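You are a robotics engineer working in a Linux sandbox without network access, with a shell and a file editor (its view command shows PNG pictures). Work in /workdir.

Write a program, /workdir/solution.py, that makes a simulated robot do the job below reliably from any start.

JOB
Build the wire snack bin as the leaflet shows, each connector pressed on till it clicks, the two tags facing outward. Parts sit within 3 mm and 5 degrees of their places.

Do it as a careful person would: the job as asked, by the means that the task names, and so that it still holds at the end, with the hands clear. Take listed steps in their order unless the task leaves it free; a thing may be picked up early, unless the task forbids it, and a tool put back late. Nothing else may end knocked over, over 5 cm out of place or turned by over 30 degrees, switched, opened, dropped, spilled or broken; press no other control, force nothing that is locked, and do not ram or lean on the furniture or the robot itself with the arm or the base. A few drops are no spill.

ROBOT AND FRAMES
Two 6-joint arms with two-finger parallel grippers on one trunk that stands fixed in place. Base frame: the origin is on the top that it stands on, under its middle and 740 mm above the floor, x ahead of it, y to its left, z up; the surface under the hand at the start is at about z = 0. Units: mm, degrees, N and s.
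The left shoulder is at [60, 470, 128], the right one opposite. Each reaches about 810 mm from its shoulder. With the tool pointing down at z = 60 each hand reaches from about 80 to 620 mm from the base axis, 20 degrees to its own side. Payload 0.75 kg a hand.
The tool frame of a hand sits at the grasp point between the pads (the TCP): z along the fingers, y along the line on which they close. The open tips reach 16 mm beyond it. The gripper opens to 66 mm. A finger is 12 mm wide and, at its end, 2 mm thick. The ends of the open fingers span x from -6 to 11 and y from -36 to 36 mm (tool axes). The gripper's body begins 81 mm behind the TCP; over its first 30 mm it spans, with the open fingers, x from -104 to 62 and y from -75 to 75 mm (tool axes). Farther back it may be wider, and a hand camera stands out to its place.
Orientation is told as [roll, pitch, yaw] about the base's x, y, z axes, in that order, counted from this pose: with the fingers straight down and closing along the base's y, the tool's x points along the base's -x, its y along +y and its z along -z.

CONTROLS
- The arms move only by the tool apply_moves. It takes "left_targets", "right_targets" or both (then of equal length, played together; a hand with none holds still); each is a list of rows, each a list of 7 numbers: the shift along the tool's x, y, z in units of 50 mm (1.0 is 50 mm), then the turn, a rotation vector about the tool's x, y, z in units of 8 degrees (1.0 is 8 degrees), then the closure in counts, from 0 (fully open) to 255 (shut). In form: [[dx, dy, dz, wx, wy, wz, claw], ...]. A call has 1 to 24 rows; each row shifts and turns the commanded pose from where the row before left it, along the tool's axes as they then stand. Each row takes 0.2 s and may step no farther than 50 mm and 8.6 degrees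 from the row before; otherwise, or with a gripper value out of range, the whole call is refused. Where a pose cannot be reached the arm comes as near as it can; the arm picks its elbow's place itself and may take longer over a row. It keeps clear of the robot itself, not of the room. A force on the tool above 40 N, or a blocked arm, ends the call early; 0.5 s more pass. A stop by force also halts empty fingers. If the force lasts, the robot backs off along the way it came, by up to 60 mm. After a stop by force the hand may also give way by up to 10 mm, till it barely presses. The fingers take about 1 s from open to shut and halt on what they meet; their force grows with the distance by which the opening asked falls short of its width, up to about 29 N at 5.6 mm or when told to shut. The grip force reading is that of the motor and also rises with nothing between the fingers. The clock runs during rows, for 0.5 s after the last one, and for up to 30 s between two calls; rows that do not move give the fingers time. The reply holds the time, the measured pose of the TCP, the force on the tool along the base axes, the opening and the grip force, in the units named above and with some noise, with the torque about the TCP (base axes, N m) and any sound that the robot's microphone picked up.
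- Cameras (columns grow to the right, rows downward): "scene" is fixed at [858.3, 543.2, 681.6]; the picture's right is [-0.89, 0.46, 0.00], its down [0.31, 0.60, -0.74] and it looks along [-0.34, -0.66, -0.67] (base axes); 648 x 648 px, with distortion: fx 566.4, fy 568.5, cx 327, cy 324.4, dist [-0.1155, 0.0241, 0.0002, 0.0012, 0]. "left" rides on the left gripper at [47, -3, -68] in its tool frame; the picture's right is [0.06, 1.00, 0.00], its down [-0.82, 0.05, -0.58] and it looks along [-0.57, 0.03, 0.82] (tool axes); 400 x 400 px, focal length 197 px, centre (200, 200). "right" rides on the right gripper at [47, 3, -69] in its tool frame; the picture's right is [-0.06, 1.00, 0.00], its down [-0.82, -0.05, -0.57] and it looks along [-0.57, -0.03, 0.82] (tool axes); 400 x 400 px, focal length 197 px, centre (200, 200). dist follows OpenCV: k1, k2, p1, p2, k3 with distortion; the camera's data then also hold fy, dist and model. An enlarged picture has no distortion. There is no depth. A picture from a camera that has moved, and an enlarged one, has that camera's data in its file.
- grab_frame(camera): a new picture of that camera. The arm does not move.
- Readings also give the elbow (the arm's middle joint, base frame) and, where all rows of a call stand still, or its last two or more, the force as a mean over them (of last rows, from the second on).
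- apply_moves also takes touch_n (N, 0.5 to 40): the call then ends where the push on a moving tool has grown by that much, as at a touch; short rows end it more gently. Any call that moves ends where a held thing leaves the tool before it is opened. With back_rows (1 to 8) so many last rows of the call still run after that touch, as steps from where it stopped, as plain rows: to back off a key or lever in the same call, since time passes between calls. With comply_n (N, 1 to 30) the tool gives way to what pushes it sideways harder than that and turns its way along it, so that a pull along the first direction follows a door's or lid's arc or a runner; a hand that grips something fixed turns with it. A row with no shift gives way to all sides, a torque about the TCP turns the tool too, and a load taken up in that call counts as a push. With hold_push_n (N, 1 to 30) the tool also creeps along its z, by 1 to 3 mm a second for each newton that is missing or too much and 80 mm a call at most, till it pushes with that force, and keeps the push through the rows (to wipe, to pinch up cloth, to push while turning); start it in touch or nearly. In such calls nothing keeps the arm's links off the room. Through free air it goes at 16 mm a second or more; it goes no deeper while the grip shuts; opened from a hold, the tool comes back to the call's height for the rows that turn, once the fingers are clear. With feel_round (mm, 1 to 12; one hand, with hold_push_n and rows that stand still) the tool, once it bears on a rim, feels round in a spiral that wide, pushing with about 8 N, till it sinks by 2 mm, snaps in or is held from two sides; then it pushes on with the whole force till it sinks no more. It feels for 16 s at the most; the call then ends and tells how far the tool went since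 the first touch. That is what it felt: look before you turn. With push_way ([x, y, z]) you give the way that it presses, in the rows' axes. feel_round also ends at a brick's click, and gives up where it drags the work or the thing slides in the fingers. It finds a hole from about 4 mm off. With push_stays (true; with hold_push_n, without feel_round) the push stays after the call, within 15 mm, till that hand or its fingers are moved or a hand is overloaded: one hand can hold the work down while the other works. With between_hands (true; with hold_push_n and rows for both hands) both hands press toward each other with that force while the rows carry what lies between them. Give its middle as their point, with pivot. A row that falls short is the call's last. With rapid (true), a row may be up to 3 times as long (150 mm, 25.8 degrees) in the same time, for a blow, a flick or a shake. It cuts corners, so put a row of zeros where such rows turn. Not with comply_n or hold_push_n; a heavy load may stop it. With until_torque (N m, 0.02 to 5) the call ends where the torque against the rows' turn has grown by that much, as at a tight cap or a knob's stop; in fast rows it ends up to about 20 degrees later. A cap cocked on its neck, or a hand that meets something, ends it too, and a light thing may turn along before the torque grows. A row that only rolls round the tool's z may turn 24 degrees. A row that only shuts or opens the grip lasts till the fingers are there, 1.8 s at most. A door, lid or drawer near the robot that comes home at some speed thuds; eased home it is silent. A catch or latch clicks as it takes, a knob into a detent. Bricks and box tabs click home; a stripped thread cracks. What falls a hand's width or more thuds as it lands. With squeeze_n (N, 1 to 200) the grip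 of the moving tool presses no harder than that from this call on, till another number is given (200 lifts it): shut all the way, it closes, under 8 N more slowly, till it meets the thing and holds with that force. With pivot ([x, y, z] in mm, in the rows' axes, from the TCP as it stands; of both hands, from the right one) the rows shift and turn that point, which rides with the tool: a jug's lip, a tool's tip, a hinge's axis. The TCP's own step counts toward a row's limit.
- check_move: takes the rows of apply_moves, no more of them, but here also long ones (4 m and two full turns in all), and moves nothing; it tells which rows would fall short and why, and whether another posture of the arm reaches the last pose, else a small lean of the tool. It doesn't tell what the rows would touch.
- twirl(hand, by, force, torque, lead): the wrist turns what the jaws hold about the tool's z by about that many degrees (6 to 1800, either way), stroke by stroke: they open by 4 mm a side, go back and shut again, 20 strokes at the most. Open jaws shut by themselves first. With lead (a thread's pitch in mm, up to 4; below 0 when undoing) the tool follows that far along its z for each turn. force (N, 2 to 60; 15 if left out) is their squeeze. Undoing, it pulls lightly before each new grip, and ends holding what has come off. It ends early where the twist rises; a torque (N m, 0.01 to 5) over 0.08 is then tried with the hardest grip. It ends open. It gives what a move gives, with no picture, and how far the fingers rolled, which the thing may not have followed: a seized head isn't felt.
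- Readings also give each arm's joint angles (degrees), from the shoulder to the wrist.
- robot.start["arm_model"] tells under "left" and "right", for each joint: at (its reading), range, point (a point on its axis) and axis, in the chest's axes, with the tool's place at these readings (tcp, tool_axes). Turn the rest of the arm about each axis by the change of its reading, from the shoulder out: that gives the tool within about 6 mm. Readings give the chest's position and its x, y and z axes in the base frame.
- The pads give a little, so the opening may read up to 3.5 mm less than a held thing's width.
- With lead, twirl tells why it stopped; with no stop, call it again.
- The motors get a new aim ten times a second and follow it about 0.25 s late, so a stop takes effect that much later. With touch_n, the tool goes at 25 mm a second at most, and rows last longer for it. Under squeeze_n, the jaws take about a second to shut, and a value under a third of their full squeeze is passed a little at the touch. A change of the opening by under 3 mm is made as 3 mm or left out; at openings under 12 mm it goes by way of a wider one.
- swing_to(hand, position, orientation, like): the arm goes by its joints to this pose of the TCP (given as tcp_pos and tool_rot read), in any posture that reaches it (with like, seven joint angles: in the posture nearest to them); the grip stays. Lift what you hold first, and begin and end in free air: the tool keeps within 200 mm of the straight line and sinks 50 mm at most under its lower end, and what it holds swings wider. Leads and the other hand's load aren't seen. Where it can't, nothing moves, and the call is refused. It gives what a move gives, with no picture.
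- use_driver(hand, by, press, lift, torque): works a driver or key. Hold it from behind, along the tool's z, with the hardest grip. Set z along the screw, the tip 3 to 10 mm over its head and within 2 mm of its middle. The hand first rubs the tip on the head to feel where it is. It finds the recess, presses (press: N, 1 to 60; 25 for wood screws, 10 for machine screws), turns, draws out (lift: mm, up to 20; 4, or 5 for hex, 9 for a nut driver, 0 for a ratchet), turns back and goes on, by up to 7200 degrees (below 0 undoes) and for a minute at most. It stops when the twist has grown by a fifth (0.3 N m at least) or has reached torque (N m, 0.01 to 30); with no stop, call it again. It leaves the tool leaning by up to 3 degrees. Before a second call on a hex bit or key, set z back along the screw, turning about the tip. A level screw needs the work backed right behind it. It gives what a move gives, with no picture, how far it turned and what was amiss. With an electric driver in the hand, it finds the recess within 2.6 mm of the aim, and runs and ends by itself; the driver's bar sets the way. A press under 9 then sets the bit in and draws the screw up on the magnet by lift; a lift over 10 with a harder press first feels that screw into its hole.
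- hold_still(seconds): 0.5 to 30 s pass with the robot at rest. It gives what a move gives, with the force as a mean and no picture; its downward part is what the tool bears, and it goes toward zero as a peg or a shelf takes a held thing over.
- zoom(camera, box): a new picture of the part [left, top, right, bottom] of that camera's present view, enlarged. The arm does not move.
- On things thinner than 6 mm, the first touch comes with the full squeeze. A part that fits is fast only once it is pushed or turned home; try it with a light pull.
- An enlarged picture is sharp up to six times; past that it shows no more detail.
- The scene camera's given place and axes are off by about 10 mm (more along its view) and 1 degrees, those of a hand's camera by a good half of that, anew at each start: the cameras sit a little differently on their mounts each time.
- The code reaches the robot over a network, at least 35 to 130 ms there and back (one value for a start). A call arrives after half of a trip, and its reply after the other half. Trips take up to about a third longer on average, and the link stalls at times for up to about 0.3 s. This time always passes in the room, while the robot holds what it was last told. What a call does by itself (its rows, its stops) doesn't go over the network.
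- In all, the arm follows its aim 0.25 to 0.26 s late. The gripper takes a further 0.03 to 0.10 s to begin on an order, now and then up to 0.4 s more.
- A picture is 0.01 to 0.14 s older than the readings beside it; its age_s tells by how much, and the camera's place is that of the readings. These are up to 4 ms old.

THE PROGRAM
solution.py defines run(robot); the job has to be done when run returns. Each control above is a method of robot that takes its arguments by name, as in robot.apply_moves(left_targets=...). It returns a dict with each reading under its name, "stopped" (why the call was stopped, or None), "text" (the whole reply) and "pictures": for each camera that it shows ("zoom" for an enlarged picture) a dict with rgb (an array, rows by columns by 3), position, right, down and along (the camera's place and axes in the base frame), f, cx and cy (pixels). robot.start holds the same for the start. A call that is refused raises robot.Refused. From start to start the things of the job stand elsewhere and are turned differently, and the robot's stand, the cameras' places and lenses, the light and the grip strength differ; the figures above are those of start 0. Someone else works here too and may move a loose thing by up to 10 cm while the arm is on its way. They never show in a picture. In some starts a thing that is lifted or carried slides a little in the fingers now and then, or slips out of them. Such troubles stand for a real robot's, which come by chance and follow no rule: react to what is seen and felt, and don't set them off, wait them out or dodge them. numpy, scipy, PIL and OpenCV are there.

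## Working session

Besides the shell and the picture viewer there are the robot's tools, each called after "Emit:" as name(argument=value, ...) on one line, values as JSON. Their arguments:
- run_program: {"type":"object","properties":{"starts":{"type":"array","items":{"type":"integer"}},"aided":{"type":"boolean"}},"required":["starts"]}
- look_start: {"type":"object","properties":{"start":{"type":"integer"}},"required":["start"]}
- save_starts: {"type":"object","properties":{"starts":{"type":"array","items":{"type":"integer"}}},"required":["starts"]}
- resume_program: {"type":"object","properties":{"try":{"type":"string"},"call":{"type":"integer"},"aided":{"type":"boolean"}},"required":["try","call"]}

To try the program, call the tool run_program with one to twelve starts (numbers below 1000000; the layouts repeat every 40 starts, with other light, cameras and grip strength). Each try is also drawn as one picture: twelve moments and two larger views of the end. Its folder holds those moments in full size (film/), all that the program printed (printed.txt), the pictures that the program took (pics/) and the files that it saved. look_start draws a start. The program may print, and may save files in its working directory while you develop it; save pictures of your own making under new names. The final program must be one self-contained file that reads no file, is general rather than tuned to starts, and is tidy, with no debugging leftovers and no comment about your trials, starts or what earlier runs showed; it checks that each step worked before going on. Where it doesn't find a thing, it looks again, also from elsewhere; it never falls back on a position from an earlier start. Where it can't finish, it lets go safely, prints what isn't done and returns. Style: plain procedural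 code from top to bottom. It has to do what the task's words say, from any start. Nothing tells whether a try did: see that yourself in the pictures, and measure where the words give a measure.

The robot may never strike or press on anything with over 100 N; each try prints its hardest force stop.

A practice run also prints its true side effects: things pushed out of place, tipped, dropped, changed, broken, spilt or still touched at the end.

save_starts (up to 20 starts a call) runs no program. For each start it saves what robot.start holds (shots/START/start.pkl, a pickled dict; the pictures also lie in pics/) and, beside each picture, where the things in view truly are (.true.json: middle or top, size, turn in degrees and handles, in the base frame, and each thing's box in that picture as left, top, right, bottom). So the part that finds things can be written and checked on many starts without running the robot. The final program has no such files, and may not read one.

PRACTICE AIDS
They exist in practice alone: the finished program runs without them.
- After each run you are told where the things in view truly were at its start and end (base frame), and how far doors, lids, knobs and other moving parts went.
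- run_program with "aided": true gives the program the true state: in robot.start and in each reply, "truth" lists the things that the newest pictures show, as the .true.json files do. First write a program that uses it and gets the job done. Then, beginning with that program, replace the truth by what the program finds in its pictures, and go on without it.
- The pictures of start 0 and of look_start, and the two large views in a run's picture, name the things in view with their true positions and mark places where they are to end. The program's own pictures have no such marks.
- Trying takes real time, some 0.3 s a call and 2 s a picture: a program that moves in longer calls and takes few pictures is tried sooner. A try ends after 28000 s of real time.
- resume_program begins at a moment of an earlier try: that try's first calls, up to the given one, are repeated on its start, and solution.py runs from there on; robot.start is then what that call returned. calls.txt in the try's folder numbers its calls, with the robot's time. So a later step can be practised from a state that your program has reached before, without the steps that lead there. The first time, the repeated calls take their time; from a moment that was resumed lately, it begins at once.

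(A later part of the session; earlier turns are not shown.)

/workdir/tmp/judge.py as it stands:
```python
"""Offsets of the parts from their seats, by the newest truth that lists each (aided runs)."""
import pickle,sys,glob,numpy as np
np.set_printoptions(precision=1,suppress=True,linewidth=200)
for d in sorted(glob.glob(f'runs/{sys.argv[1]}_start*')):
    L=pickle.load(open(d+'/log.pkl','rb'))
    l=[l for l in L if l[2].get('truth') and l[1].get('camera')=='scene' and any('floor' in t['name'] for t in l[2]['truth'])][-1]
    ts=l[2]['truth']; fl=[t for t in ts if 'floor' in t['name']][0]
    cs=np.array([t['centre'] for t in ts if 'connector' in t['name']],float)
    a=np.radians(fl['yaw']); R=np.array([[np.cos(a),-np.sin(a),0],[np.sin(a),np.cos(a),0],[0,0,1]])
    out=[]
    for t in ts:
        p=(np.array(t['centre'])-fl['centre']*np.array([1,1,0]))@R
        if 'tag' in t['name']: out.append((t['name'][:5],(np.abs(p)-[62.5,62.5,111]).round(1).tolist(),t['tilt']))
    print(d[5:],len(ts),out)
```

Emit:
run_program(starts=[20,21,22,23,24,25,26,27,28,29,134,135], aided=true)

```text
start 20: the program ran to its end; ended at 1655 s after 1229 calls; force stops 0; side effects: none; picture: runs/039_start20/film.png
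truly, at the start (base frame, mm): wire bin floor middle [556.0, 57.0, 10.0], turned -114.0 degrees; wire grid middle [652.0, -240.0, 67.0], turned 82.0 degrees; wire grid middle [615.0, -235.0, 67.0], turned 82.0 degrees; wire grid middle [578.0, -230.0, 67.0], turned 82.0 degrees; wire grid middle [542.0, -225.0, 67.0], turned 82.0 degrees; wire grid middle [505.0, -219.0, 67.0], turned 82.0 degrees; wire grid middle [468.0, -214.0, 67.0], turned 82.0 degrees; wire grid middle [432.0, -209.0, 67.0], turned 82.0 degrees; sweet tag middle [427.0, 256.0, 6.0], turned -177.0 degrees; salty tag middle [592.0, 458.0, 6.0], turned 7.0 degrees; slotted connector middle [666.0, 306.0, 16.0], turned -41.0 degrees; slotted connector middle [664.0, 425.0, 16.0], turned 89.0 degrees; slotted connector middle [555.0, 320.0, 19.0], turned 140.0 degrees; slotted connector middle [555.0, 400.0, 19.0], turned 165.0 degrees; slotted connector middle [485.0, 320.0, 19.0], turned -170.0 degrees; slotted connector middle [489.0, 408.0, 19.0], turned 35.0 degrees
truly, at the end (base frame, mm): wire bin floor middle [542.0, 97.0, 10.0], turned -115.0 degrees; wire grid middle [512.0, 180.0, 63.0], turned 155.0 degrees; wire grid middle [459.0, 68.0, 63.0], turned 155.0 degrees; wire grid middle [595.0, 211.0, 63.0], turned -115.0 degrees; wire grid middle [488.0, -16.0, 63.0], turned 166.0 degrees; wire grid middle [542.0, 97.0, 63.0], turned 155.0 degrees; wire grid middle [625.0, 127.0, 63.0], turned -115.0 degrees; wire grid middle [572.0, 14.0, 63.0], turned -25.0 degrees; sweet tag middle [511.0, 180.0, 112.0], turned -115.0 degrees; salty tag middle [459.0, 69.0, 112.0], turned -116.0 degrees; slotted connector middle [538.0, 237.0, 116.0], turned -25.0 degrees; slotted connector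 middle [651.0, 184.0, 116.0], turned 65.0 degrees; slotted connector middle [485.0, 124.0, 116.0], turned 155.0 degrees; slotted connector middle [432.0, 11.0, 116.0], turned 65.0 degrees; slotted connector middle [598.0, 71.0, 116.0], turned -115.0 degrees; slotted connector middle [545.0, -42.0, 116.0], turned 65.0 degrees
Setback: the connector is not where it should be.

start 21: the program ran to its end; ended at 1703 s after 1290 calls; force stops 0; side effects: none; picture: runs/039_start21/film.png
truly, at the start (base frame, mm): wire bin floor middle [483.0, 18.0, 10.0], turned 75.0 degrees; wire grid middle [595.0, -251.0, 67.0], turned 107.0 degrees; wire grid middle [560.0, -262.0, 67.0], turned 107.0 degrees; wire grid middle [524.0, -272.0, 67.0], turned 107.0 degrees; wire grid middle [489.0, -283.0, 67.0], turned 107.0 degrees; wire grid middle [453.0, -294.0, 67.0], turned 107.0 degrees; wire grid middle [418.0, -304.0, 67.0], turned 107.0 degrees; wire grid middle [382.0, -315.0, 67.0], turned 107.0 degrees; sweet tag middle [368.0, 351.0, 36.0], turned 90.0 degrees; salty tag middle [397.0, 194.0, 6.0], turned -137.0 degrees; slotted connector middle [607.0, 283.0, 16.0], turned -129.0 degrees; slotted connector middle [571.0, 218.0, 19.0], turned 38.0 degrees; slotted connector middle [485.0, 305.0, 19.0], turned 89.0 degrees; slotted connector middle [501.0, 370.0, 19.0], turned -175.0 degrees; slotted connector middle [504.0, 219.0, 19.0], turned 121.0 degrees; slotted connector middle [426.0, 329.0, 19.0], turned -66.0 degrees
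truly, at the end (base frame, mm): wire bin floor middle [536.0, 34.0, 10.0], turned 85.0 degrees; wire grid middle [478.0, 102.0, 63.0], turned 85.0 degrees; wire grid middle [468.0, -23.0, 63.0], turned 85.0 degrees; wire grid middle [546.0, 159.0, 63.0], turned 5.0 degrees; wire grid middle [593.0, -33.0, 63.0], turned -94.0 degrees; wire grid middle [526.0, -90.0, 63.0], turned 5.0 degrees; wire grid middle [536.0, 34.0, 63.0], turned 5.0 degrees; wire grid middle [603.0, 92.0, 63.0], turned 86.0 degrees; sweet tag middle [478.0, 101.0, 112.0], turned -94.0 degrees; salty tag middle [468.0, -24.0, 112.0], turned -95.0 degrees; slotted connector middle [608.0, 154.0, 116.0], turned 176.0 degrees; slotted connector middle [483.0, 164.0, 116.0], turned 85.0 degrees; slotted connector middle [463.0, -85.0, 116.0], turned -5.0 degrees; slotted connector middle [598.0, 29.0, 116.0], turned 86.0 degrees; slotted connector middle [473.0, 39.0, 116.0], turned 176.0 degrees; slotted connector middle [588.0, -95.0, 116.0], turned -94.0 degrees
Setback: the floor is not where it should be.

start 22: the program ran to its end; ended at 1832 s after 1431 calls; force stops 0; side effects: none; picture: runs/039_start22/film.png
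truly, at the start (base frame, mm): wire bin floor middle [553.0, 27.0, 10.0], turned -93.0 degrees; wire grid middle [631.0, -220.0, 67.0], turned 103.0 degrees; wire grid middle [595.0, -229.0, 67.0], turned 103.0 degrees; wire grid middle [559.0, -237.0, 67.0], turned 103.0 degrees; wire grid middle [523.0, -246.0, 67.0], turned 103.0 degrees; wire grid middle [487.0, -255.0, 67.0], turned 103.0 degrees; wire grid middle [451.0, -263.0, 67.0], turned 103.0 degrees; wire grid middle [415.0, -272.0, 67.0], turned 103.0 degrees; sweet tag middle [475.0, 367.0, 14.0], turned -116.0 degrees; salty tag middle [475.0, 273.0, 14.0], turned -16.0 degrees; slotted connector middle [387.0, 374.0, 16.0], turned 108.0 degrees; slotted connector middle [629.0, 460.0, 16.0], turned 100.0 degrees; slotted connector middle [555.0, 320.0, 19.0], turned 140.0 degrees; slotted connector middle [565.0, 401.0, 19.0], turned 156.0 degrees; slotted connector middle [485.0, 319.0, 19.0], turned -170.0 degrees; slotted connector middle [496.0, 440.0, 19.0], turned -55.0 degrees
truly, at the end (base frame, mm): wire bin floor middle [458.0, 23.0, 10.0], turned -96.0 degrees; wire grid middle [403.0, 93.0, 63.0], turned -96.0 degrees; wire grid middle [389.0, -32.0, 63.0], turned -7.0 degrees; wire grid middle [471.0, 148.0, 63.0], turned 174.0 degrees; wire grid middle [444.0, -101.0, 63.0], turned -6.0 degrees; wire grid middle [458.0, 23.0, 63.0], turned 4.0 degrees; wire grid middle [527.0, 79.0, 63.0], turned 84.0 degrees; wire grid middle [514.0, -46.0, 63.0], turned 5.0 degrees; sweet tag middle [403.0, 93.0, 112.0], turned -96.0 degrees; salty tag middle [389.0, -31.0, 112.0], turned -96.0 degrees; slotted connector middle [534.0, 141.0, 116.0], turned -96.0 degrees; slotted connector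 middle [382.0, -94.0, 116.0], turned -6.0 degrees; slotted connector middle [507.0, -108.0, 116.0], turned 84.0 degrees; slotted connector middle [396.0, 30.0, 116.0], turned 174.0 degrees; slotted connector middle [409.0, 154.0, 116.0], turned 84.0 degrees; slotted connector middle [520.0, 17.0, 116.0], turned 174.0 degrees
Setback: no grasp brings the grid to its place.
Setback: no grasp brings the grid to its place.
Setback: no grasp brings the grid to its place.
Setback: the connector is not where it should be.
solution.py:2181: UserWarning: Gimbal lock detected. Setting third angle to zero since it is not possible to uniquely determine all angles.
  step = plan(room, thing, seat)

start 23: the program ran to its end; ended at 1815 s after 1383 calls; force stops 0; side effects: none; picture: runs/039_start23/film.png
truly, at the start (base frame, mm): wire bin floor middle [549.0, 94.0, 10.0], turned -164.0 degrees; wire grid middle [643.0, -178.0, 67.0], turned 111.0 degrees; wire grid middle [608.0, -192.0, 67.0], turned 111.0 degrees; wire grid middle [574.0, -205.0, 67.0], turned 111.0 degrees; wire grid middle [539.0, -219.0, 67.0], turned 111.0 degrees; wire grid middle [505.0, -232.0, 67.0], turned 111.0 degrees; wire grid middle [470.0, -245.0, 67.0], turned 111.0 degrees; wire grid middle [436.0, -259.0, 67.0], turned 111.0 degrees; sweet tag middle [425.0, 405.0, 36.0], turned 90.0 degrees; salty tag middle [361.0, 274.0, 5.0], turned 143.0 degrees; slotted connector middle [652.0, 321.0, 19.0], turned 32.0 degrees; slotted connector middle [597.0, 259.0, 16.0], turned 95.0 degrees; slotted connector middle [555.0, 320.0, 19.0], turned 140.0 degrees; slotted connector middle [555.0, 400.0, 19.0], turned 165.0 degrees; slotted connector middle [485.0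, 320.0, 19.0], turned -170.0 degrees; slotted connector middle [485.0, 400.0, 19.0], turned -145.0 degrees
truly, at the end (base frame, mm): wire bin floor middle [516.0, 118.0, 10.0], turned -167.0 degrees; wire grid middle [563.0, 192.0, 63.0], turned 103.0 degrees; wire grid middle [441.0, 165.0, 63.0], turned -77.0 degrees; wire grid middle [638.0, 145.0, 63.0], turned -167.0 degrees; wire grid middle [394.0, 90.0, 63.0], turned 114.0 degrees; wire grid middle [516.0, 118.0, 63.0], turned 103.0 degrees; wire grid middle [591.0, 71.0, 63.0], turned -66.0 degrees; wire grid middle [469.0, 43.0, 63.0], turned -66.0 degrees; sweet tag middle [563.0, 193.0, 112.0], turned -168.0 degrees; salty tag middle [442.0, 165.0, 112.0], turned -167.0 degrees; slotted connector middle [624.0, 207.0, 116.0], turned 13.0 degrees; slotted connector middle [380.0, 151.0, 116.0], turned 103.0 degrees; slotted connector middle [408.0, 29.0, 116.0], turned 102.0 degrees; slotted connector middle [530.0, 57.0, 116.0], turned -167.0 degrees; slotted connector middle [652.0, 85.0, 116.0], turned -77.0 degrees; slotted connector middle [502.0, 179.0, 116.0], turned -167.0 degrees
solution.py:2181: UserWarning: Gimbal lock detected. Setting third angle to zero since it is not possible to uniquely determine all angles.
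  step = plan(room, thing, seat)
Setback: the right arm was stopped: stopped in row 2 (right hand): the held thing left the tool; the commanded pose is now the measured one.

start 24: the program ran to its end; ended at 1595 s after 1278 calls; force stops 0; side effects: none; picture: runs/039_start24/film.png
truly, at the start (base frame, mm): wire bin floor middle [476.0, 16.0, 10.0], turned 156.0 degrees; wire grid middle [590.0, -218.0, 67.0], turned 89.0 degrees; wire grid middle [554.0, -217.0, 67.0], turned 89.0 degrees; wire grid middle [517.0, -216.0, 67.0], turned 89.0 degrees; wire grid middle [480.0, -216.0, 67.0], turned 89.0 degrees; wire grid middle [443.0, -215.0, 67.0], turned 89.0 degrees; wire grid middle [406.0, -214.0, 67.0], turned 89.0 degrees; wire grid middle [369.0, -213.0, 67.0], turned 89.0 degrees; sweet tag middle [535.0, 418.0, 10.0], turned 46.0 degrees; salty tag middle [375.0, 265.0, 36.0], turned 90.0 degrees; slotted connector middle [595.0, 249.0, 19.0], turned -127.0 degrees; slotted connector middle [612.0, 342.0, 16.0], turned 17.0 degrees; slotted connector middle [493.0, 224.0, 19.0], turned -152.0 degrees; slotted connector middle [522.0, 285.0, 19.0], turned 87.0 degrees; slotted connector middle [426.0, 210.0, 16.0], turned -171.0 degrees; slotted connector middle [444.0, 391.0, 19.0], turned -153.0 degrees
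truly, at the end (base frame, mm): wire bin floor middle [450.0, 27.0, 10.0], turned 177.0 degrees; wire grid middle [516.0, 86.0, 63.0], turned 177.0 degrees; wire grid middle [391.0, 93.0, 63.0], turned -93.0 degrees; wire grid middle [575.0, 20.0, 63.0], turned 87.0 degrees; wire grid middle [326.0, 34.0, 63.0], turned 87.0 degrees; wire grid middle [450.0, 27.0, 63.0], turned -82.0 degrees; wire grid middle [509.0, -39.0, 63.0], turned -83.0 degrees; wire grid middle [384.0, -32.0, 63.0], turned -3.0 degrees; sweet tag middle [516.0, 86.0, 112.0], turned 177.0 degrees; salty tag middle [392.0, 93.0, 112.0], turned 176.0 degrees; slotted connector middle [329.0, 96.0, 116.0], turned 176.0 degrees; slotted connector middle [454.0, 89.0, 116.0], turned -3.0 degrees; slotted connector middle [447.0, -35.0, 116.0], turned 87.0 degrees; slotted connector middle [572.0, -42.0, 116.0], turned -93.0 degrees; slotted connector middle [579.0, 82.0, 116.0], turned -93.0 degrees; slotted connector middle [322.0, -28.0, 116.0], turned -93.0 degrees

start 25: the program ran to its end; ended at 1732 s after 1385 calls; force stops 0; side effects: none; picture: runs/039_start25/film.png
truly, at the start (base frame, mm): wire bin floor middle [513.0, 47.0, 10.0], turned -15.0 degrees; wire grid middle [605.0, -168.0, 67.0], turned 88.0 degrees; wire grid middle [568.0, -167.0, 67.0], turned 88.0 degrees; wire grid middle [531.0, -165.0, 67.0], turned 88.0 degrees; wire grid middle [494.0, -164.0, 67.0], turned 88.0 degrees; wire grid middle [457.0, -163.0, 67.0], turned 88.0 degrees; wire grid middle [420.0, -161.0, 67.0], turned 88.0 degrees; wire grid middle [383.0, -160.0, 67.0], turned 88.0 degrees; sweet tag middle [391.0, 415.0, 21.0], turned 178.0 degrees; salty tag middle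 [439.0, 449.0, 14.0], turned 8.0 degrees; slotted connector middle [601.0, 388.0, 19.0], turned -98.0 degrees; slotted connector middle [572.0, 442.0, 19.0], turned 96.0 degrees; slotted connector middle [510.0, 380.0, 19.0], turned 142.0 degrees; slotted connector middle [507.0, 460.0, 19.0], turned 167.0 degrees; slotted connector middle [449.0, 347.0, 19.0], turned 14.0 degrees; slotted connector middle [435.0, 504.0, 19.0], turned 49.0 degrees
truly, at the end (base frame, mm): wire bin floor middle [469.0, 25.0, 10.0], turned 4.0 degrees; wire grid middle [527.0, 91.0, 63.0], turned 94.0 degrees; wire grid middle [402.0, 83.0, 63.0], turned -176.0 degrees; wire grid middle [594.0, 33.0, 63.0], turned 94.0 degrees; wire grid middle [344.0, 17.0, 63.0], turned 94.0 degrees; wire grid middle [469.0, 24.0, 63.0], turned -177.0 degrees; wire grid middle [535.0, -34.0, 63.0], turned -74.0 degrees; wire grid middle [410.0, -42.0, 63.0], turned 4.0 degrees; sweet tag middle [528.0, 91.0, 112.0], turned -177.0 degrees; salty tag middle [402.0, 83.0, 112.0], turned -177.0 degrees; slotted connector middle [465.0, 87.0, 116.0], turned -86.0 degrees; slotted connector middle [590.0, 95.0, 116.0], turned 94.0 degrees; slotted connector middle [473.0, -38.0, 116.0], turned 4.0 degrees; slotted connector middle [340.0, 79.0, 116.0], turned 93.0 degrees; slotted connector middle [348.0, -46.0, 116.0], turned -177.0 degrees; slotted connector middle [597.0, -30.0, 116.0], turned -86.0 degrees
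solution.py:2181: UserWarning: Gimbal lock detected. Setting third angle to zero since it is not possible to uniquely determine all angles.
  step = plan(room, thing, seat)

start 26: the program ran to its end; ended at 1612 s after 1240 calls; force stops 0; side effects: none; picture: runs/039_start26/film.png
truly, at the start (base frame, mm): wire bin floor middle [483.0, 14.0, 10.0], turned 176.0 degrees; wire grid middle [606.0, -304.0, 67.0], turned 87.0 degrees; wire grid middle [569.0, -303.0, 67.0], turned 87.0 degrees; wire grid middle [532.0, -301.0, 67.0], turned 87.0 degrees; wire grid middle [495.0, -299.0, 67.0], turned 87.0 degrees; wire grid middle [458.0, -297.0, 67.0], turned 87.0 degrees; wire grid middle [421.0, -296.0, 67.0], turned 87.0 degrees; wire grid middle [384.0, -294.0, 67.0], turned 87.0 degrees; sweet tag middle [427.0, 321.0, 14.0], turned -35.0 degrees; salty tag middle [375.0, 265.0, 36.0], turned 90.0 degrees; slotted connector middle [575.0, 270.0, 19.0], turned 90.0 degrees; slotted connector middle [604.0, 322.0, 19.0], turned 93.0 degrees; slotted connector middle [505.0, 225.0, 19.0], turned 116.0 degrees; slotted connector middle [503.0, 299.0, 19.0], turned -104.0 degrees; slotted connector middle [511.0, 374.0, 19.0], turned 62.0 degrees; slotted connector middle [437.0, 235.0, 19.0], turned -83.0 degrees
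truly, at the end (base frame, mm): wire bin floor middle [453.0, -3.0, 10.0], turned 178.0 degrees; wire grid middle [514.0, -67.0, 63.0], turned 88.0 degrees; wire grid middle [389.0, -63.0, 63.0], turned -2.0 degrees; wire grid middle [578.0, -7.0, 63.0], turned -2.0 degrees; wire grid middle [329.0, 2.0, 63.0], turned 88.0 degrees; wire grid middle [454.0, -3.0, 63.0], turned -2.0 degrees; wire grid middle [518.0, 58.0, 63.0], turned 178.0 degrees; wire grid middle [393.0, 62.0, 63.0], turned 93.0 degrees; sweet tag middle [390.0, -63.0, 112.0], turned -1.0 degrees; salty tag middle [515.0, -68.0, 112.0], turned -2.0 degrees; slotted connector middle [581.0, 55.0, 116.0], turned -2.0 degrees; slotted connector middle [456.0, 60.0, 116.0], turned 88.0 degrees; slotted connector middle [576.0, -70.0, 116.0], turned 88.0 degrees; slotted connector middle [331.0, 64.0, 116.0], turned -93.0 degrees; slotted connector middle [451.0, -65.0, 116.0], turned 88.0 degrees; slotted connector middle [326.0, -61.0, 116.0], turned -3.0 degrees
solution.py:2181: UserWarning: Gimbal lock detected. Setting third angle to zero since it is not possible to uniquely determine all angles.
  step = plan(room, thing, seat)

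start 27: the program ran to its end; ended at 1825 s after 1361 calls; force stops 0; side effects: none; picture: runs/039_start27/film.png
truly, at the start (base frame, mm): wire bin floor middle [543.0, 48.0, 10.0], turned -172.0 degrees; wire grid middle [653.0, -212.0, 67.0], turned 91.0 degrees; wire grid middle [616.0, -213.0, 67.0], turned 91.0 degrees; wire grid middle [579.0, -213.0, 67.0], turned 91.0 degrees; wire grid middle [542.0, -214.0, 67.0], turned 91.0 degrees; wire grid middle [505.0, -214.0, 67.0], turned 91.0 degrees; wire grid middle [468.0, -215.0, 67.0], turned 91.0 degrees; wire grid middle [431.0, -216.0, 67.0], turned 91.0 degrees; sweet tag middle [425.0, 405.0, 36.0], turned 90.0 degrees; salty tag middle [452.0, 309.0, 14.0], turned 90.0 degrees; slotted connector middle [631.0, 372.0, 19.0], turned -2.0 degrees; slotted connector middle [630.0, 449.0, 19.0], turned -162.0 degrees; slotted connector middle [563.0, 301.0, 19.0], turned 17.0 degrees; slotted connector middle [581.0, 383.0, 19.0], turned 180.0 degrees; slotted connector middle [498.0, 279.0, 19.0], turned -90.0 degrees; slotted connector middle [479.0, 459.0, 16.0], turned 147.0 degrees
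truly, at the end (base frame, mm): wire bin floor middle [537.0, 134.0, 10.0], turned -161.0 degrees; wire grid middle [576.0, 213.0, 63.0], turned 109.0 degrees; wire grid middle [458.0, 172.0, 63.0], turned -161.0 degrees; wire grid middle [656.0, 175.0, 63.0], turned 120.0 degrees; wire grid middle [420.0, 92.0, 63.0], turned 109.0 degrees; wire grid middle [537.0, 133.0, 63.0], turned -71.0 degrees; wire grid middle [617.0, 95.0, 63.0], turned -71.0 degrees; wire grid middle [499.0, 54.0, 63.0], turned 19.0 degrees; sweet tag middle [576.0, 213.0, 112.0], turned -161.0 degrees; salty tag middle [459.0, 173.0, 112.0], turned -161.0 degrees; slotted connector middle [635.0, 234.0, 116.0], turned 19.0 degrees; slotted connector middle [517.0, 193.0, 116.0], turned -160.0 degrees; slotted connector middle [440.0, 33.0, 116.0], turned 18.0 degrees; slotted connector middle [676.0, 116.0, 116.0], turned -161.0 degrees; slotted connector middle [399.0, 152.0, 116.0], turned -71.0 degrees; slotted connector middle [558.0, 75.0, 116.0], turned -161.0 degrees
Setback: the floor is not where it should be.
solution.py:2181: UserWarning: Gimbal lock detected. Setting third angle to zero since it is not possible to uniquely determine all angles.
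  step = plan(room, thing, seat)
Setback: the grid has turned in the fingers.
Setback: the left arm was stopped: stopped in row 9 (left hand): the held thing left the tool; the commanded pose is now the measured one.
Setback: the tag does not come free.

start 28: the program ran to its end; ended at 2049 s after 1442 calls; force stops 0; side effects: none; picture: runs/039_start28/film.png
truly, at the start (base frame, mm): wire bin floor middle [478.0, -41.0, 10.0], turned -46.0 degrees; wire grid middle [577.0, -308.0, 67.0], turned 91.0 degrees; wire grid middle [540.0, -309.0, 67.0], turned 91.0 degrees; wire grid middle [503.0, -310.0, 67.0], turned 91.0 degrees; wire grid middle [466.0, -310.0, 67.0], turned 91.0 degrees; wire grid middle [429.0, -311.0, 67.0], turned 91.0 degrees; wire grid middle [392.0, -312.0, 67.0], turned 91.0 degrees; wire grid middle [355.0, -313.0, 67.0], turned 91.0 degrees; sweet tag middle [365.0, 310.0, 20.0], turned 180.0 degrees; salty tag middle [421.0, 385.0, 14.0], turned -71.0 degrees; slotted connector middle [597.0, 225.0, 19.0], turned -147.0 degrees; slotted connector middle [599.0, 306.0, 19.0], turned -75.0 degrees; slotted connector middle [527.0, 282.0, 19.0], turned -12.0 degrees; slotted connector middle [534.0, 221.0, 19.0], turned -20.0 degrees; slotted connector middle [400.0, 240.0, 19.0], turned -20.0 degrees; slotted connector middle [466.0, 368.0, 19.0], turned -132.0 degrees
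truly, at the end (base frame, mm): wire bin floor middle [419.0, 47.0, 10.0], turned -81.0 degrees; wire grid middle [491.0, -5.0, 63.0], turned 9.0 degrees; wire grid middle [348.0, 99.0, 63.0], turned 9.0 degrees; wire grid middle [367.0, -25.0, 63.0], turned 99.0 degrees; wire grid middle [399.0, 170.0, 63.0], turned 9.0 degrees; wire grid middle [438.0, -77.0, 63.0], turned 9.0 degrees; wire grid middle [419.0, 47.0, 63.0], turned 20.0 degrees; wire grid middle [471.0, 118.0, 63.0], turned 9.0 degrees; sweet tag middle [348.0, 99.0, 112.0], turned -81.0 degrees; salty tag middle [367.0, -25.0, 112.0], turned -81.0 degrees; slotted connector middle [461.0, 180.0, 116.0], turned -171.0 degrees; slotted connector middle [500.0, -67.0, 116.0], turned -171.0 degrees; slotted connector middle [357.0, 37.0, 116.0], turned -81.0 degrees; slotted connector middle [481.0, 57.0, 116.0], turned -81.0 degrees; slotted connector middle [338.0, 161.0, 116.0], turned -81.0 degrees; slotted connector middle [377.0, -86.0, 116.0], turned 99.0 degrees
Setback: the left hand's camera does not find the floor.
Setback: the left hand's camera does not find the floor.
Setback: the left hand's camera does not find the floor.
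Setback: the left hand's camera does not find the floor.
Setback: the floor is not where it should be.

start 29: the program ran to its end; ended at 1755 s after 1314 calls; force stops 0; side effects: none; picture: runs/039_start29/film.png
truly, at the start (base frame, mm): wire bin floor middle [513.0, 43.0, 10.0], turned -123.0 degrees; wire grid middle [640.0, -239.0, 67.0], turned 91.0 degrees; wire grid middle [603.0, -239.0, 67.0], turned 91.0 degrees; wire grid middle [566.0, -239.0, 67.0], turned 91.0 degrees; wire grid middle [529.0, -240.0, 67.0], turned 91.0 degrees; wire grid middle [492.0, -240.0, 67.0], turned 91.0 degrees; wire grid middle [455.0, -241.0, 67.0], turned 91.0 degrees; wire grid middle [418.0, -241.0, 67.0], turned 91.0 degrees; sweet tag middle [567.0, 336.0, 14.0], turned -85.0 degrees; salty tag middle [425.0, 315.0, 36.0], turned 90.0 degrees; slotted connector middle [485.0, 460.0, 16.0], turned 90.0 degrees; slotted connector middle [662.0, 377.0, 16.0], turned 105.0 degrees; slotted connector middle [556.0, 263.0, 17.0], turned 78.0 degrees; slotted connector middle [555.0, 400.0, 19.0], turned 165.0 degrees; slotted connector middle [485.0, 320.0, 19.0], turned -170.0 degrees; slotted connector middle [485.0, 400.0, 19.0], turned -145.0 degrees
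truly, at the end (base frame, mm): wire bin floor middle [483.0, 60.0, 10.0], turned -102.0 degrees; wire grid middle [434.0, 134.0, 63.0], turned -13.0 degrees; wire grid middle [409.0, 12.0, 63.0], turned -12.0 degrees; wire grid middle [509.0, 183.0, 63.0], turned 168.0 degrees; wire grid middle [457.0, -62.0, 63.0], turned 0.0 degrees; wire grid middle [483.0, 60.0, 63.0], turned 168.0 degrees; wire grid middle [557.0, 108.0, 63.0], turned 78.0 degrees; wire grid middle [531.0, -14.0, 63.0], turned -2.0 degrees; sweet tag middle [435.0, 135.0, 112.0], turned -101.0 degrees; salty tag middle [409.0, 12.0, 112.0], turned -103.0 degrees; slotted connector middle [422.0, 73.0, 116.0], turned -12.0 degrees; slotted connector middle [447.0, 195.0, 116.0], turned 168.0 degrees; slotted connector middle [570.0, 170.0, 116.0], turned 78.0 degrees; slotted connector middle [544.0, 47.0, 116.0], turned 168.0 degrees; slotted connector middle [396.0, -49.0, 116.0], turned -102.0 degrees; slotted connector middle [518.0, -75.0, 116.0], turned 78.0 degrees
solution.py:2181: UserWarning: Gimbal lock detected. Setting third angle to zero since it is not possible to uniquely determine all angles.
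  step = plan(room, thing, seat)

start 134: the program ran to its end; ended at 1786 s after 1420 calls; force stops 0; side effects: none; picture: runs/039_start134/film.png
truly, at the start (base frame, mm): wire bin floor middle [531.0, -108.0, 10.0], turned -46.0 degrees; wire grid middle [661.0, -386.0, 67.0], turned 85.0 degrees; wire grid middle [624.0, -383.0, 67.0], turned 85.0 degrees; wire grid middle [587.0, -379.0, 67.0], turned 85.0 degrees; wire grid middle [550.0, -376.0, 67.0], turned 85.0 degrees; wire grid middle [513.0, -372.0, 67.0], turned 85.0 degrees; wire grid middle [476.0, -368.0, 67.0], turned 85.0 degrees; wire grid middle [440.0, -365.0, 67.0], turned 85.0 degrees; sweet tag middle [425.0, 255.0, 36.0], turned 90.0 degrees; salty tag middle [507.0, 105.0, 6.0], turned 151.0 degrees; slotted connector middle [650.0, 170.0, 19.0], turned -69.0 degrees; slotted connector middle [398.0, 110.0, 16.0], turned 113.0 degrees; slotted connector middle [544.0, 194.0, 19.0], turned -3.0 degrees; slotted connector middle [572.0, 292.0, 19.0], turned 111.0 degrees; slotted connector middle [485.0, 170.0, 19.0], turned -170.0 degrees; slotted connector middle [473.0, 258.0, 19.0], turned 132.0 degrees
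truly, at the end (base frame, mm): wire bin floor middle [503.0, -92.0, 10.0], turned -34.0 degrees; wire grid middle [417.0, -109.0, 63.0], turned 57.0 degrees; wire grid middle [520.0, -179.0, 63.0], turned 57.0 degrees; wire grid middle [399.0, -23.0, 63.0], turned 146.0 degrees; wire grid middle [607.0, -161.0, 63.0], turned 68.0 degrees; wire grid middle [503.0, -92.0, 63.0], turned 56.0 degrees; wire grid middle [486.0, -5.0, 63.0], turned 146.0 degrees; wire grid middle [590.0, -75.0, 63.0], turned 68.0 degrees; sweet tag middle [416.0, -110.0, 112.0], turned -33.0 degrees; salty tag middle [521.0, -179.0, 112.0], turned -34.0 degrees; slotted connector middle [538.0, -40.0, 116.0], turned 146.0 degrees; slotted connector middle [434.0, 29.0, 116.0], turned 147.0 degrees; slotted connector middle [364.0, -75.0, 116.0], turned -124.0 degrees; slotted connector middle [572.0, -213.0, 116.0], turned -33.0 degrees; slotted connector middle [468.0, -144.0, 116.0], turned 55.0 degrees; slotted connector middle [642.0, -109.0, 116.0], turned -34.0 degrees

start 135: the program ran to its end; ended at 1606 s after 1203 calls; force stops 0; side effects: none; picture: runs/039_start135/film.png
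truly, at the start (base frame, mm): wire bin floor middle [448.0, 116.0, 10.0], turned -167.0 degrees; wire grid middle [606.0, -196.0, 67.0], turned 97.0 degrees; wire grid middle [569.0, -201.0, 67.0], turned 97.0 degrees; wire grid middle [533.0, -205.0, 67.0], turned 97.0 degrees; wire grid middle [496.0, -209.0, 67.0], turned 97.0 degrees; wire grid middle [459.0, -213.0, 67.0], turned 97.0 degrees; wire grid middle [422.0, -218.0, 67.0], turned 97.0 degrees; wire grid middle [386.0, -222.0, 67.0], turned 97.0 degrees; sweet tag middle [375.0, 405.0, 36.0], turned 90.0 degrees; salty tag middle [375.0, 315.0, 36.0], turned 90.0 degrees; slotted connector middle [512.0, 461.0, 16.0], turned -65.0 degrees; slotted connector middle [602.0, 348.0, 19.0], turned 161.0 degrees; slotted connector middle [517.0, 335.0, 19.0], turned -12.0 degrees; slotted connector middle [505.0, 400.0, 19.0], turned 165.0 degrees; slotted connector middle [456.0, 342.0, 19.0], turned -18.0 degrees; slotted connector middle [437.0, 425.0, 19.0], turned -171.0 degrees
truly, at the end (base frame, mm): wire bin floor middle [447.0, 112.0, 10.0], turned -167.0 degrees; wire grid middle [494.0, 187.0, 63.0], turned 13.0 degrees; wire grid middle [372.0, 159.0, 63.0], turned 103.0 degrees; wire grid middle [569.0, 141.0, 63.0], turned 103.0 degrees; wire grid middle [325.0, 84.0, 63.0], turned -66.0 degrees; wire grid middle [447.0, 112.0, 63.0], turned -65.0 degrees; wire grid middle [522.0, 65.0, 63.0], turned -167.0 degrees; wire grid middle [401.0, 37.0, 63.0], turned -67.0 degrees; sweet tag middle [494.0, 187.0, 112.0], turned -167.0 degrees; salty tag middle [372.0, 159.0, 112.0], turned -167.0 degrees; slotted connector middle [311.0, 145.0, 116.0], turned -167.0 degrees; slotted connector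 middle [555.0, 202.0, 116.0], turned 103.0 degrees; slotted connector middle [433.0, 173.0, 116.0], turned 13.0 degrees; slotted connector middle [461.0, 51.0, 116.0], turned 103.0 degrees; slotted connector middle [583.0, 80.0, 116.0], turned 13.0 degrees; slotted connector middle [340.0, 23.0, 116.0], turned -77.0 degrees
Setback: the left arm was stopped: stopped in row 5 (left hand): the held thing left the tool; the commanded pose is now the measured one.
```

```bash
cd /workdir; python3 tmp/judge.py 039 | cut -c1-200; grep -H "SETBACK\|END" runs/039_*/log.txt | cut -c6-150
```

```text
039_start134 16 [('sweet', [-0.4, 1.1, 1.0], 0), ('salty', [1.1, -0.4, 1.0], 0)]
039_start135 16 [('sweet', [0.2, 0.0, 1.0], 0), ('salty', [0.0, 0.2, 1.0], 0)]
039_start20 16 [('sweet', [-0.4, 0.7, 1.0], 0), ('salty', [-2.0, 0.9, 1.0], 0)]
039_start21 16 [('sweet', [-0.8, 1.1, 1.0], 0), ('salty', [1.2, 0.2, 1.0], 0)]
039_start22 16 [('sweet', [1.4, -0.5, 1.0], 0), ('salty', [-1.6, 0.5, 1.0], 0)]
039_start23 16 [('sweet', [0.2, 0.0, 1.0], 0), ('salty', [-1.0, -0.1, 1.0], 0)]
039_start24 16 [('sweet', [0.3, -0.1, 1.0], 0), ('salty', [-1.1, 0.4, 1.0], 0)]
039_start25 16 [('sweet', [1.0, -0.8, 1.0], 0), ('salty', [0.3, 0.0, 1.0], 0)]
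039_start26 16 [('sweet', [-1.6, -0.3, 1.0], 0), ('salty', [1.7, 0.3, 1.0], 0)]
039_start27 16 [('sweet', [0.1, -0.5, 1.0], 0), ('salty', [-1.4, -0.2, 1.0], 0)]
039_start28 16 [('sweet', [-0.0, -0.5, 1.0], 0), ('salty', [0.5, 0.1, 1.0], 0)]
039_start29 16 [('sweet', [0.9, 0.0, 1.0], 0), ('salty', [-0.2, -0.1, 1.0], 0)]
039_start134/log.txt:[1420|2483|139] END []
039_start135/log.txt:[1080|2087|108] SETBACK the left arm was stopped: stopped in row 5 (left hand): the held thing left the tool; the commanded 
039_start135/log.txt:[1203|2301|124] END []
039_start20/log.txt:[1004|2014|106] SETBACK the connector is not where it should be 
039_start20/log.txt:[1229|2372|146] END []
039_start21/log.txt:[72|354|44] SETBACK the floor is not where it should be 
039_start21/log.txt:[1290|2413|137] END []
039_start22/log.txt:[474|1155|100] SETBACK no grasp brings the grid to its place 
039_start22/log.txt:[497|1187|105] SETBACK no grasp brings the grid to its place 
039_start22/log.txt:[512|1209|110] SETBACK no grasp brings the grid to its place 
039_start22/log.txt:[886|1816|140] SETBACK the connector is not where it should be 
039_start22/log.txt:[1431|2790|193] END []
039_start23/log.txt:[546|1244|81] SETBACK the right arm was stopped: stopped in row 2 (right hand): the held thing left the tool; the commanded p
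039_start23/log.txt:[1383|2595|163] END []
039_start24/log.txt:[1278|2382|172] END []
039_start25/log.txt:[1385|2596|146] END []
039_start26/log.txt:[1240|2291|132] END []
039_start27/log.txt:[73|373|49] SETBACK the floor is not where it should be 
039_start27/log.txt:[440|1066|83] SETBACK the grid has turned in the fingers 
039_start27/log.txt:[856|1832|117] SETBACK the left arm was stopped: stopped in row 9 (left hand): the held thing left the tool; the commanded po
039_start27/log.txt:[1197|2314|143] SETBACK the tag does not come free 
039_start27/log.txt:[1361|2708|178] END []
039_start28/log.txt:[19|70|14] SETBACK the left hand's camera does not find the floor 
039_start28/log.txt:[39|126|24] SETBACK the left hand's camera does not find the floor 
039_start28/log.txt:[54|165|33] SETBACK the left hand's camera does not find the floor 
039_start28/log.txt:[73|249|49] SETBACK the left hand's camera does not find the floor 
039_start28/log.txt:[142|641|158] SETBACK the floor is not where it should be 
039_start28/log.txt:[1442|2915|328] END []
039_start29/log.txt:[1314|2495|142] END []
```

```bash
cd /workdir; cat src/g_survey.py; tmp/ctx.sh 039_start28 0 130 170 | head -70
```

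```text
# ------------------------------------------------------------------ taking stock and calibrating


def add_thing(room, kind, T=np.eye(4), base=None):
    room.things.append(new_thing(kind, T, base=base))
    return room.things[-1]


def level_scene(room, view, things):
    """Corrects the scene camera's height and tilt by things that stand on the table."""
    if view.camera == "scene":
        view.doubt = np.array([60, 60, 80, 5, 5, 5])
        fit(room, [view], things, [RESTING] * len(things), (5, 3, 1.5))
        room.scene_pose = view.pose


def clear_view(room):
    """Parks the arms; a hand that is low among things not yet seen goes straight up first."""
    for arm in room.arms.values():
        resync(room, arm)
        place = np.r_[arm.tool[:2, 3], 340]
        raised = joints_for(arm.side, tool_pose(place, bearing(place - SHOULDER[arm.side]), 35), arm.q)
        if things_of(room, "unseen") and arm.tool[2, 3] < 330 and np.isfinite(raised).all():
            follow(room, arm, [np.r_[raised[:5], arm.q[5]]], keep=0)
        park(room, arm)


def survey(room):
    """Finds the floor, the rack of grids, the leaflet and the board."""
    unseen, turns, doubt = new_thing("unseen", np.eye(4)), np.arange(0, 180, 2), (30, 30, 30, 2, 2, 8)
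    room.things = [unseen]
    floor = room.floor = add_thing(room, "floor")
    view = find_big(room, floor, turns, WORK_MIDDLE, WORK_HALF, 0.75, doubt)
    if view.camera != "scene":
        view = find_big(room, floor, turns, floor.pose[:3, 3], (130, 130), 0.65, doubt)
    floor.pose = pose(about(2, bearing(floor.pose[:3, 0])), spot_at(view, project(view, floor.pose[:3, 3])[0], 0))
    level_scene(room, view, [floor])
    room.rack = add_thing(room, "rack")
    for slot in RACK_SLOTS:
        add_thing(room, "grid", slot, room.rack)
    view = find_big(room, room.rack, turns - 90, WORK_MIDDLE, WORK_HALF, 0.62)
    level_scene(room, view, [floor, room.rack])
    find_big(room, add_thing(room, "leaflet"), np.arange(-45, 45), np.array([280, 30, 100]), (160, 400), 0.55,
             (15, 15, 2, 0.3, 2, 5))
    find_big(room, add_thing(room, "board"), np.arange(0, 360, 2), WORK_MIDDLE, WORK_HALF - 100, 0.2)
    room.things = others(room, unseen)


def solve_calibration(room, sightings, first_floor):
    """Finds the joints' offsets, the cameras' mounts and the floor's place that explain all sightings of it."""
    feet = np.c_[FEET, np.zeros(len(FEET))]
    doubt = np.array([20, 20, 1.5] + [1.5, 1.5, 1.5, 3, 3, 3, 5, 5, 5, 0.5, 0.5, 0.5] * 2)

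    def unpack(x):
        return (shift(x[0], x[1]) @ first_floor @ spin(2, x[2]),
                {side: (own[:6], room.arms[side].told_mount @ nudge(own[6:] * TO_RADIANS))
                 for side, own in zip(SIDES, x[3:].reshape(2, 12))})

    def errors(x):
        floor, arms = unpack(x)
        listed = [0.8 * x / doubt]
        for side, reading, seen in sightings:
            expected = carry(inverse(forward(side, reading + arms[side][0]) @ arms[side][1]) @ floor, feet)
            listed.append(((unit(expected) - unit(carry(seen, feet))) * length(expected)[:, None]).ravel())
        return np.concatenate(listed)

    solution = least_squares(errors, room.calibration, loss="soft_l1", f_scale=1.5, x_scale=doubt, ftol=1e-5)
    room.calibration = solution.x
    floor, arms = unpack(solution.x)
    for side, arm in room.arms.items():
        arm.q = arm.q - arm.offset + arms[side][0]
        arm.offset, arm.mount = arms[side]
        arm.tool = forward(side, arm.q)
    change = floor @ inverse(room.floor.pose)
    room.scene_pose = change @ room.scene_pose
    for thing in room.things:
        thing.pose = change @ thing.pose
    return np.sqrt((solution.fun[len(doubt):].reshape(len(sightings), -1) ** 2).mean(axis=1))


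def calibrate(room):
    """Each hand's camera looks at the floor from postures as unlike each other as may be."""
    sightings, floor, first_floor = [], room.floor, room.floor.pose
    for arm in room.arms.values():
        options = viewpoints(room, arm, floor.pose[:3, 3], 200, 430, 3000)
        visited, seen_before = [], len(sightings)
        while len(sightings) < seen_before + 9:
            if len(visited) == min(15, len(options)):
                raise Setback(f"the {arm.side} hand's camera does not find the floor")
            novelty = cdist(options * [2, 1.5, 1.5, 1, 1, 0.6], np.array(visited or [arm.q]) * [2, 1.5, 1.5, 1, 1, 0.6])
            visited.append(options[np.argmax(novelty.min(axis=1)) if visited else np.argmin(novelty)])
            travel(room, arm, visited[-1], FULL_OPENING)
            known = floor.pose
            view = look(room, arm.side, known[:3, 3], 190)
            found = search(room, view, floor, bearing(known[:3, 0]) + np.arange(-8, 9, 2), known[:3, 3], (55, 55), 0.84,
                           heights=(-16, -8, 0, 8, 16), doubt=(30, 30, 30, 5, 5, 8))
            seen, floor.pose = inverse(view.taken_at) @ floor.pose, known
            if found:
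                sightings.append((arm.side, arm.q - arm.offset, seen))
                misfit = solve_calibration(room, sightings, first_floor)
                log("calibration", arm.side, misfit * 10, brief(floor.pose))
                if misfit.max() > 1.3:
                    solve_calibration(room, sightings[:-1], first_floor)
                    raise Setback("the floor has moved")
        park(room, arm)
    log("calibrated", room.calibration)


def find_parts(room):
    """Looks for the parts that are not known: where one was lost, round the board, then all over."""
    middles = room.lost_at + [things_of(room, "board")[0].pose[:3, 3]] + [WORK_MIDDLE + y * EY for y in (0, -380, 380)]
    areas = [(outlooks(room, middle, 225), middle) for middle in middles]
    for _, (outlook, middle) in itertools.product(range(3), areas):
        view = next(outlook, None) if any(missing(room, kind) for kind in PARTS) else None
        if view is not None:
            if missing(room, "grid"):
                find_grid(room, view)
            if missing(room, "connector"):
                find_connectors(room, view, middle, 225)
            for word in WORDS:
                find_tag(room, view, word)
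    room.lost_at = []


def new_room(robot):
    """All that the program knows. `margin` is the distance kept on the way; `unrest` grows with each setback."""
    start = robot.start
    room = SimpleNamespace(robot=robot, arms={side: new_arm(start, side) for side in SIDES}, lenses=start["pictures"],
                           scene_pose=camera_pose(start["pictures"]["scene"]), white={}, calibration=np.zeros(27),
                           things=[new_thing("unseen", np.eye(4))], floor=None, rack=None, seats=SEATS, grasps={},
                           lost_at=[], failed=[], clicks=0, prepared=False, floor_placed=False,
                           margin=45.0, unrest=0.0, chance=np.random.default_rng(0))
    take_in(room, start)
    return room
2 travel left 2 2.21 [350.0,500.0,290.0,180.0,40.0,112.0]
6 travel right 2 3.0 [350.0,-500.0,290.0,-180.0,40.0,-112.0]
9 search floor scene 5 337.0 1.0 [490.1,-62.9,-22.9,-0.1,0.6,134.1]
10 search rack scene 5 523.96 0.94 [477.0,-328.7,1.0,-0.5,0.0,1.2]
11 search leaflet scene 5 242.94 0.86 [292.6,115.1,-1.5,-0.5,0.1,-3.0]
12 search board scene 5 44.69 0.62 [484.1,292.6,0.5,0.0,-0.1,0.6]
12 CHECKPOINT surveyed
12 travel left 1 6.96 [519.1,245.2,153.3,-107.2,-56.0,177.6]
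14 search floor left 5 306.15 0.98 [458.0,-37.0,-3.4,-0.3,-1.7,131.8]
14 calibration left [0.3] [481.9,-46.3,-0.2,-0.1,0.1,134.2]
14 travel left 4 -0.24 [379.1,110.4,268.1,-176.3,-56.7,-60.9]
17 search floor left 5 338.0 1.0 [484.1,-48.2,2.5,-0.2,0.4,133.6]
17 calibration left [0.5,0.4] [481.8,-42.9,-0.2,-0.1,0.1,133.8]
17 travel left 2 3.0 [338.0,91.9,236.8,-133.8,-24.9,-137.4]
19 search floor left 5 337.0 1.0 [481.3,-45.1,1.7,-0.0,-0.2,133.9]
19 calibration left [0.8,0.7,0.6] [479.0,-43.1,-0.2,-0.1,0.1,134.0]
19 SETBACK the left hand's camera does not find the floor 
19 CHECKPOINT setback
20 travel left 2 3.0 [350.0,500.0,290.0,180.0,40.0,112.0]
24 search floor scene 5 339.0 1.0 [478.8,-43.0,-1.4,-0.2,-0.1,133.9]
25 search rack scene 5 554.56 0.95 [464.8,-314.1,0.8,-0.4,0.1,0.9]
26 search leaflet scene 5 234.46 0.84 [284.0,130.5,-0.9,-0.5,0.2,-3.3]
27 search board scene 5 39.86 0.59 [476.2,307.0,0.5,-0.0,-0.0,0.3]
27 CHECKPOINT surveyed
27 travel left 2 3.0 [395.1,146.1,242.2,137.5,-28.2,23.3]
29 search floor left 5 334.0 1.0 [479.6,-42.5,-0.2,-0.2,0.2,134.1]
29 calibration left [0.1] [479.9,-40.3,-0.1,-0.1,-0.0,134.1]
29 travel left 2 0.5 [427.2,207.8,188.8,122.6,-28.5,17.4]
33 search floor left 5 324.03 0.99 [473.4,-46.3,2.0,0.6,-0.0,133.1]
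33 calibration left [0.6,0.4] [480.8,-41.1,-0.1,-0.1,-0.0,133.8]
33 travel left 2 0.06 [286.5,97.0,259.6,-133.2,-19.3,-136.6]
35 search floor left 5 334.0 1.0 [473.7,-48.4,0.6,-0.0,-0.4,133.6]
35 calibration left [0.4,0.7,0.8] [477.3,-43.6,-0.1,-0.1,-0.0,133.9]
35 travel left 1 2.48 [335.5,112.6,230.1,-132.3,-31.8,-134.2]
37 search floor left 5 336.0 1.0 [478.2,-43.3,0.3,-0.2,-0.0,133.9]
37 calibration left [1.1,1.5,2.4,2.5] [478.2,-44.4,-0.1,-0.1,-0.0,133.9]
37 travel left 1 2.34 [372.7,140.4,254.4,-167.1,-59.8,-76.9]
39 search floor left 5 335.0 1.0 [478.3,-44.0,-0.4,-0.2,-0.0,134.0]
39 calibration left [1.3,1.7,2.8,2.1,2.1] [478.0,-44.3,-0.1,-0.1,-0.0,133.9]
39 SETBACK the left hand's camera does not find the floor 
39 CHECKPOINT setback
40 travel left 1 5.82 [350.0,500.0,290.0,180.0,40.0,112.0]
45 search floor scene 5 337.0 1.0 [477.7,-44.4,-0.8,-0.2,-0.1,133.9]
46 search rack scene 5 525.26 0.95 [463.6,-315.2,0.6,-0.3,0.1,0.8]
47 search leaflet scene 5 209.93 0.8 [281.8,129.6,-2.7,-0.3,0.8,-3.4]
48 search board scene 5 41.04 0.59 [475.0,304.5,0.3,-0.0,-0.1,-0.4]
48 CHECKPOINT surveyed
48 travel left 1 0.11 [368.7,178.3,235.2,-127.7,-35.5,-150.1]
50 search floor left 5 333.0 1.0 [478.4,-43.9,-0.4,-0.2,-0.0,133.9]
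50 calibration left [0.8] [477.5,-45.8,-0.1,-0.1,0.0,133.8]
50 travel left 1 0.48 [348.5,131.4,252.3,-135.0,-36.6,-133.6]
52 search floor left 5 335.0 1.0 [477.9,-46.4,0.4,-0.1,-0.1,133.7]
52 calibration left [0.8,0.7] [477.9,-45.4,-0.1,-0.1,0.0,133.8]
52 travel left 1 5.0 [312.0,167.3,227.1,-125.0,-20.7,-152.7]
54 search floor left 5 333.0 1.0 [477.0,-45.6,-0.6,-0.1,-0.1,133.8]
54 calibration left [0.7,0.6,0.7] [476.7,-44.9,-0.1,-0.1,0.0,133.9]
54 SETBACK the left hand's camera does not find the floor 
54 CHECKPOINT setback
55 travel left 1 6.68 [350.0,500.0,290.0,180.0,40.0,112.0]
59 search floor scene 5 339.0 1.0 [476.5,-44.9,-0.9,-0.1,-0.2,133.8]
60 search rack scene 5 547.89 0.96 [462.8,-316.4,0.6,-0.4,0.1,0.7]
61 search leaflet scene 5 239.53 0.85 [282.8,128.8,-0.8,-0.3,0.2,-3.5]
62 search board scene 5 43.46 0.61 [475.2,303.7,0.3,-0.0,-0.1,-0.5]
62 CHECKPOINT surveyed
62 travel left 1 6.41 [415.3,211.7,226.0,130.3,-12.7,30.2]
64 search floor left 5 333.0 1.0 [478.3,-43.5,0.6,-0.1,0.2,134.0]
64 calibration left [0.2] [478.2,-40.7,-0.1,-0.1,-0.0,133.8]
64 travel left 2 2.57 [314.4,76.6,267.8,-140.5,-38.6,-109.3]
67 search floor left 5 334.0 1.0 [475.8,-47.4,5.2,0.1,-0.2,133.7]
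67 calibration left [0.4,1.0] [476.5,-43.9,-0.1,-0.1,-0.0,133.9]
```

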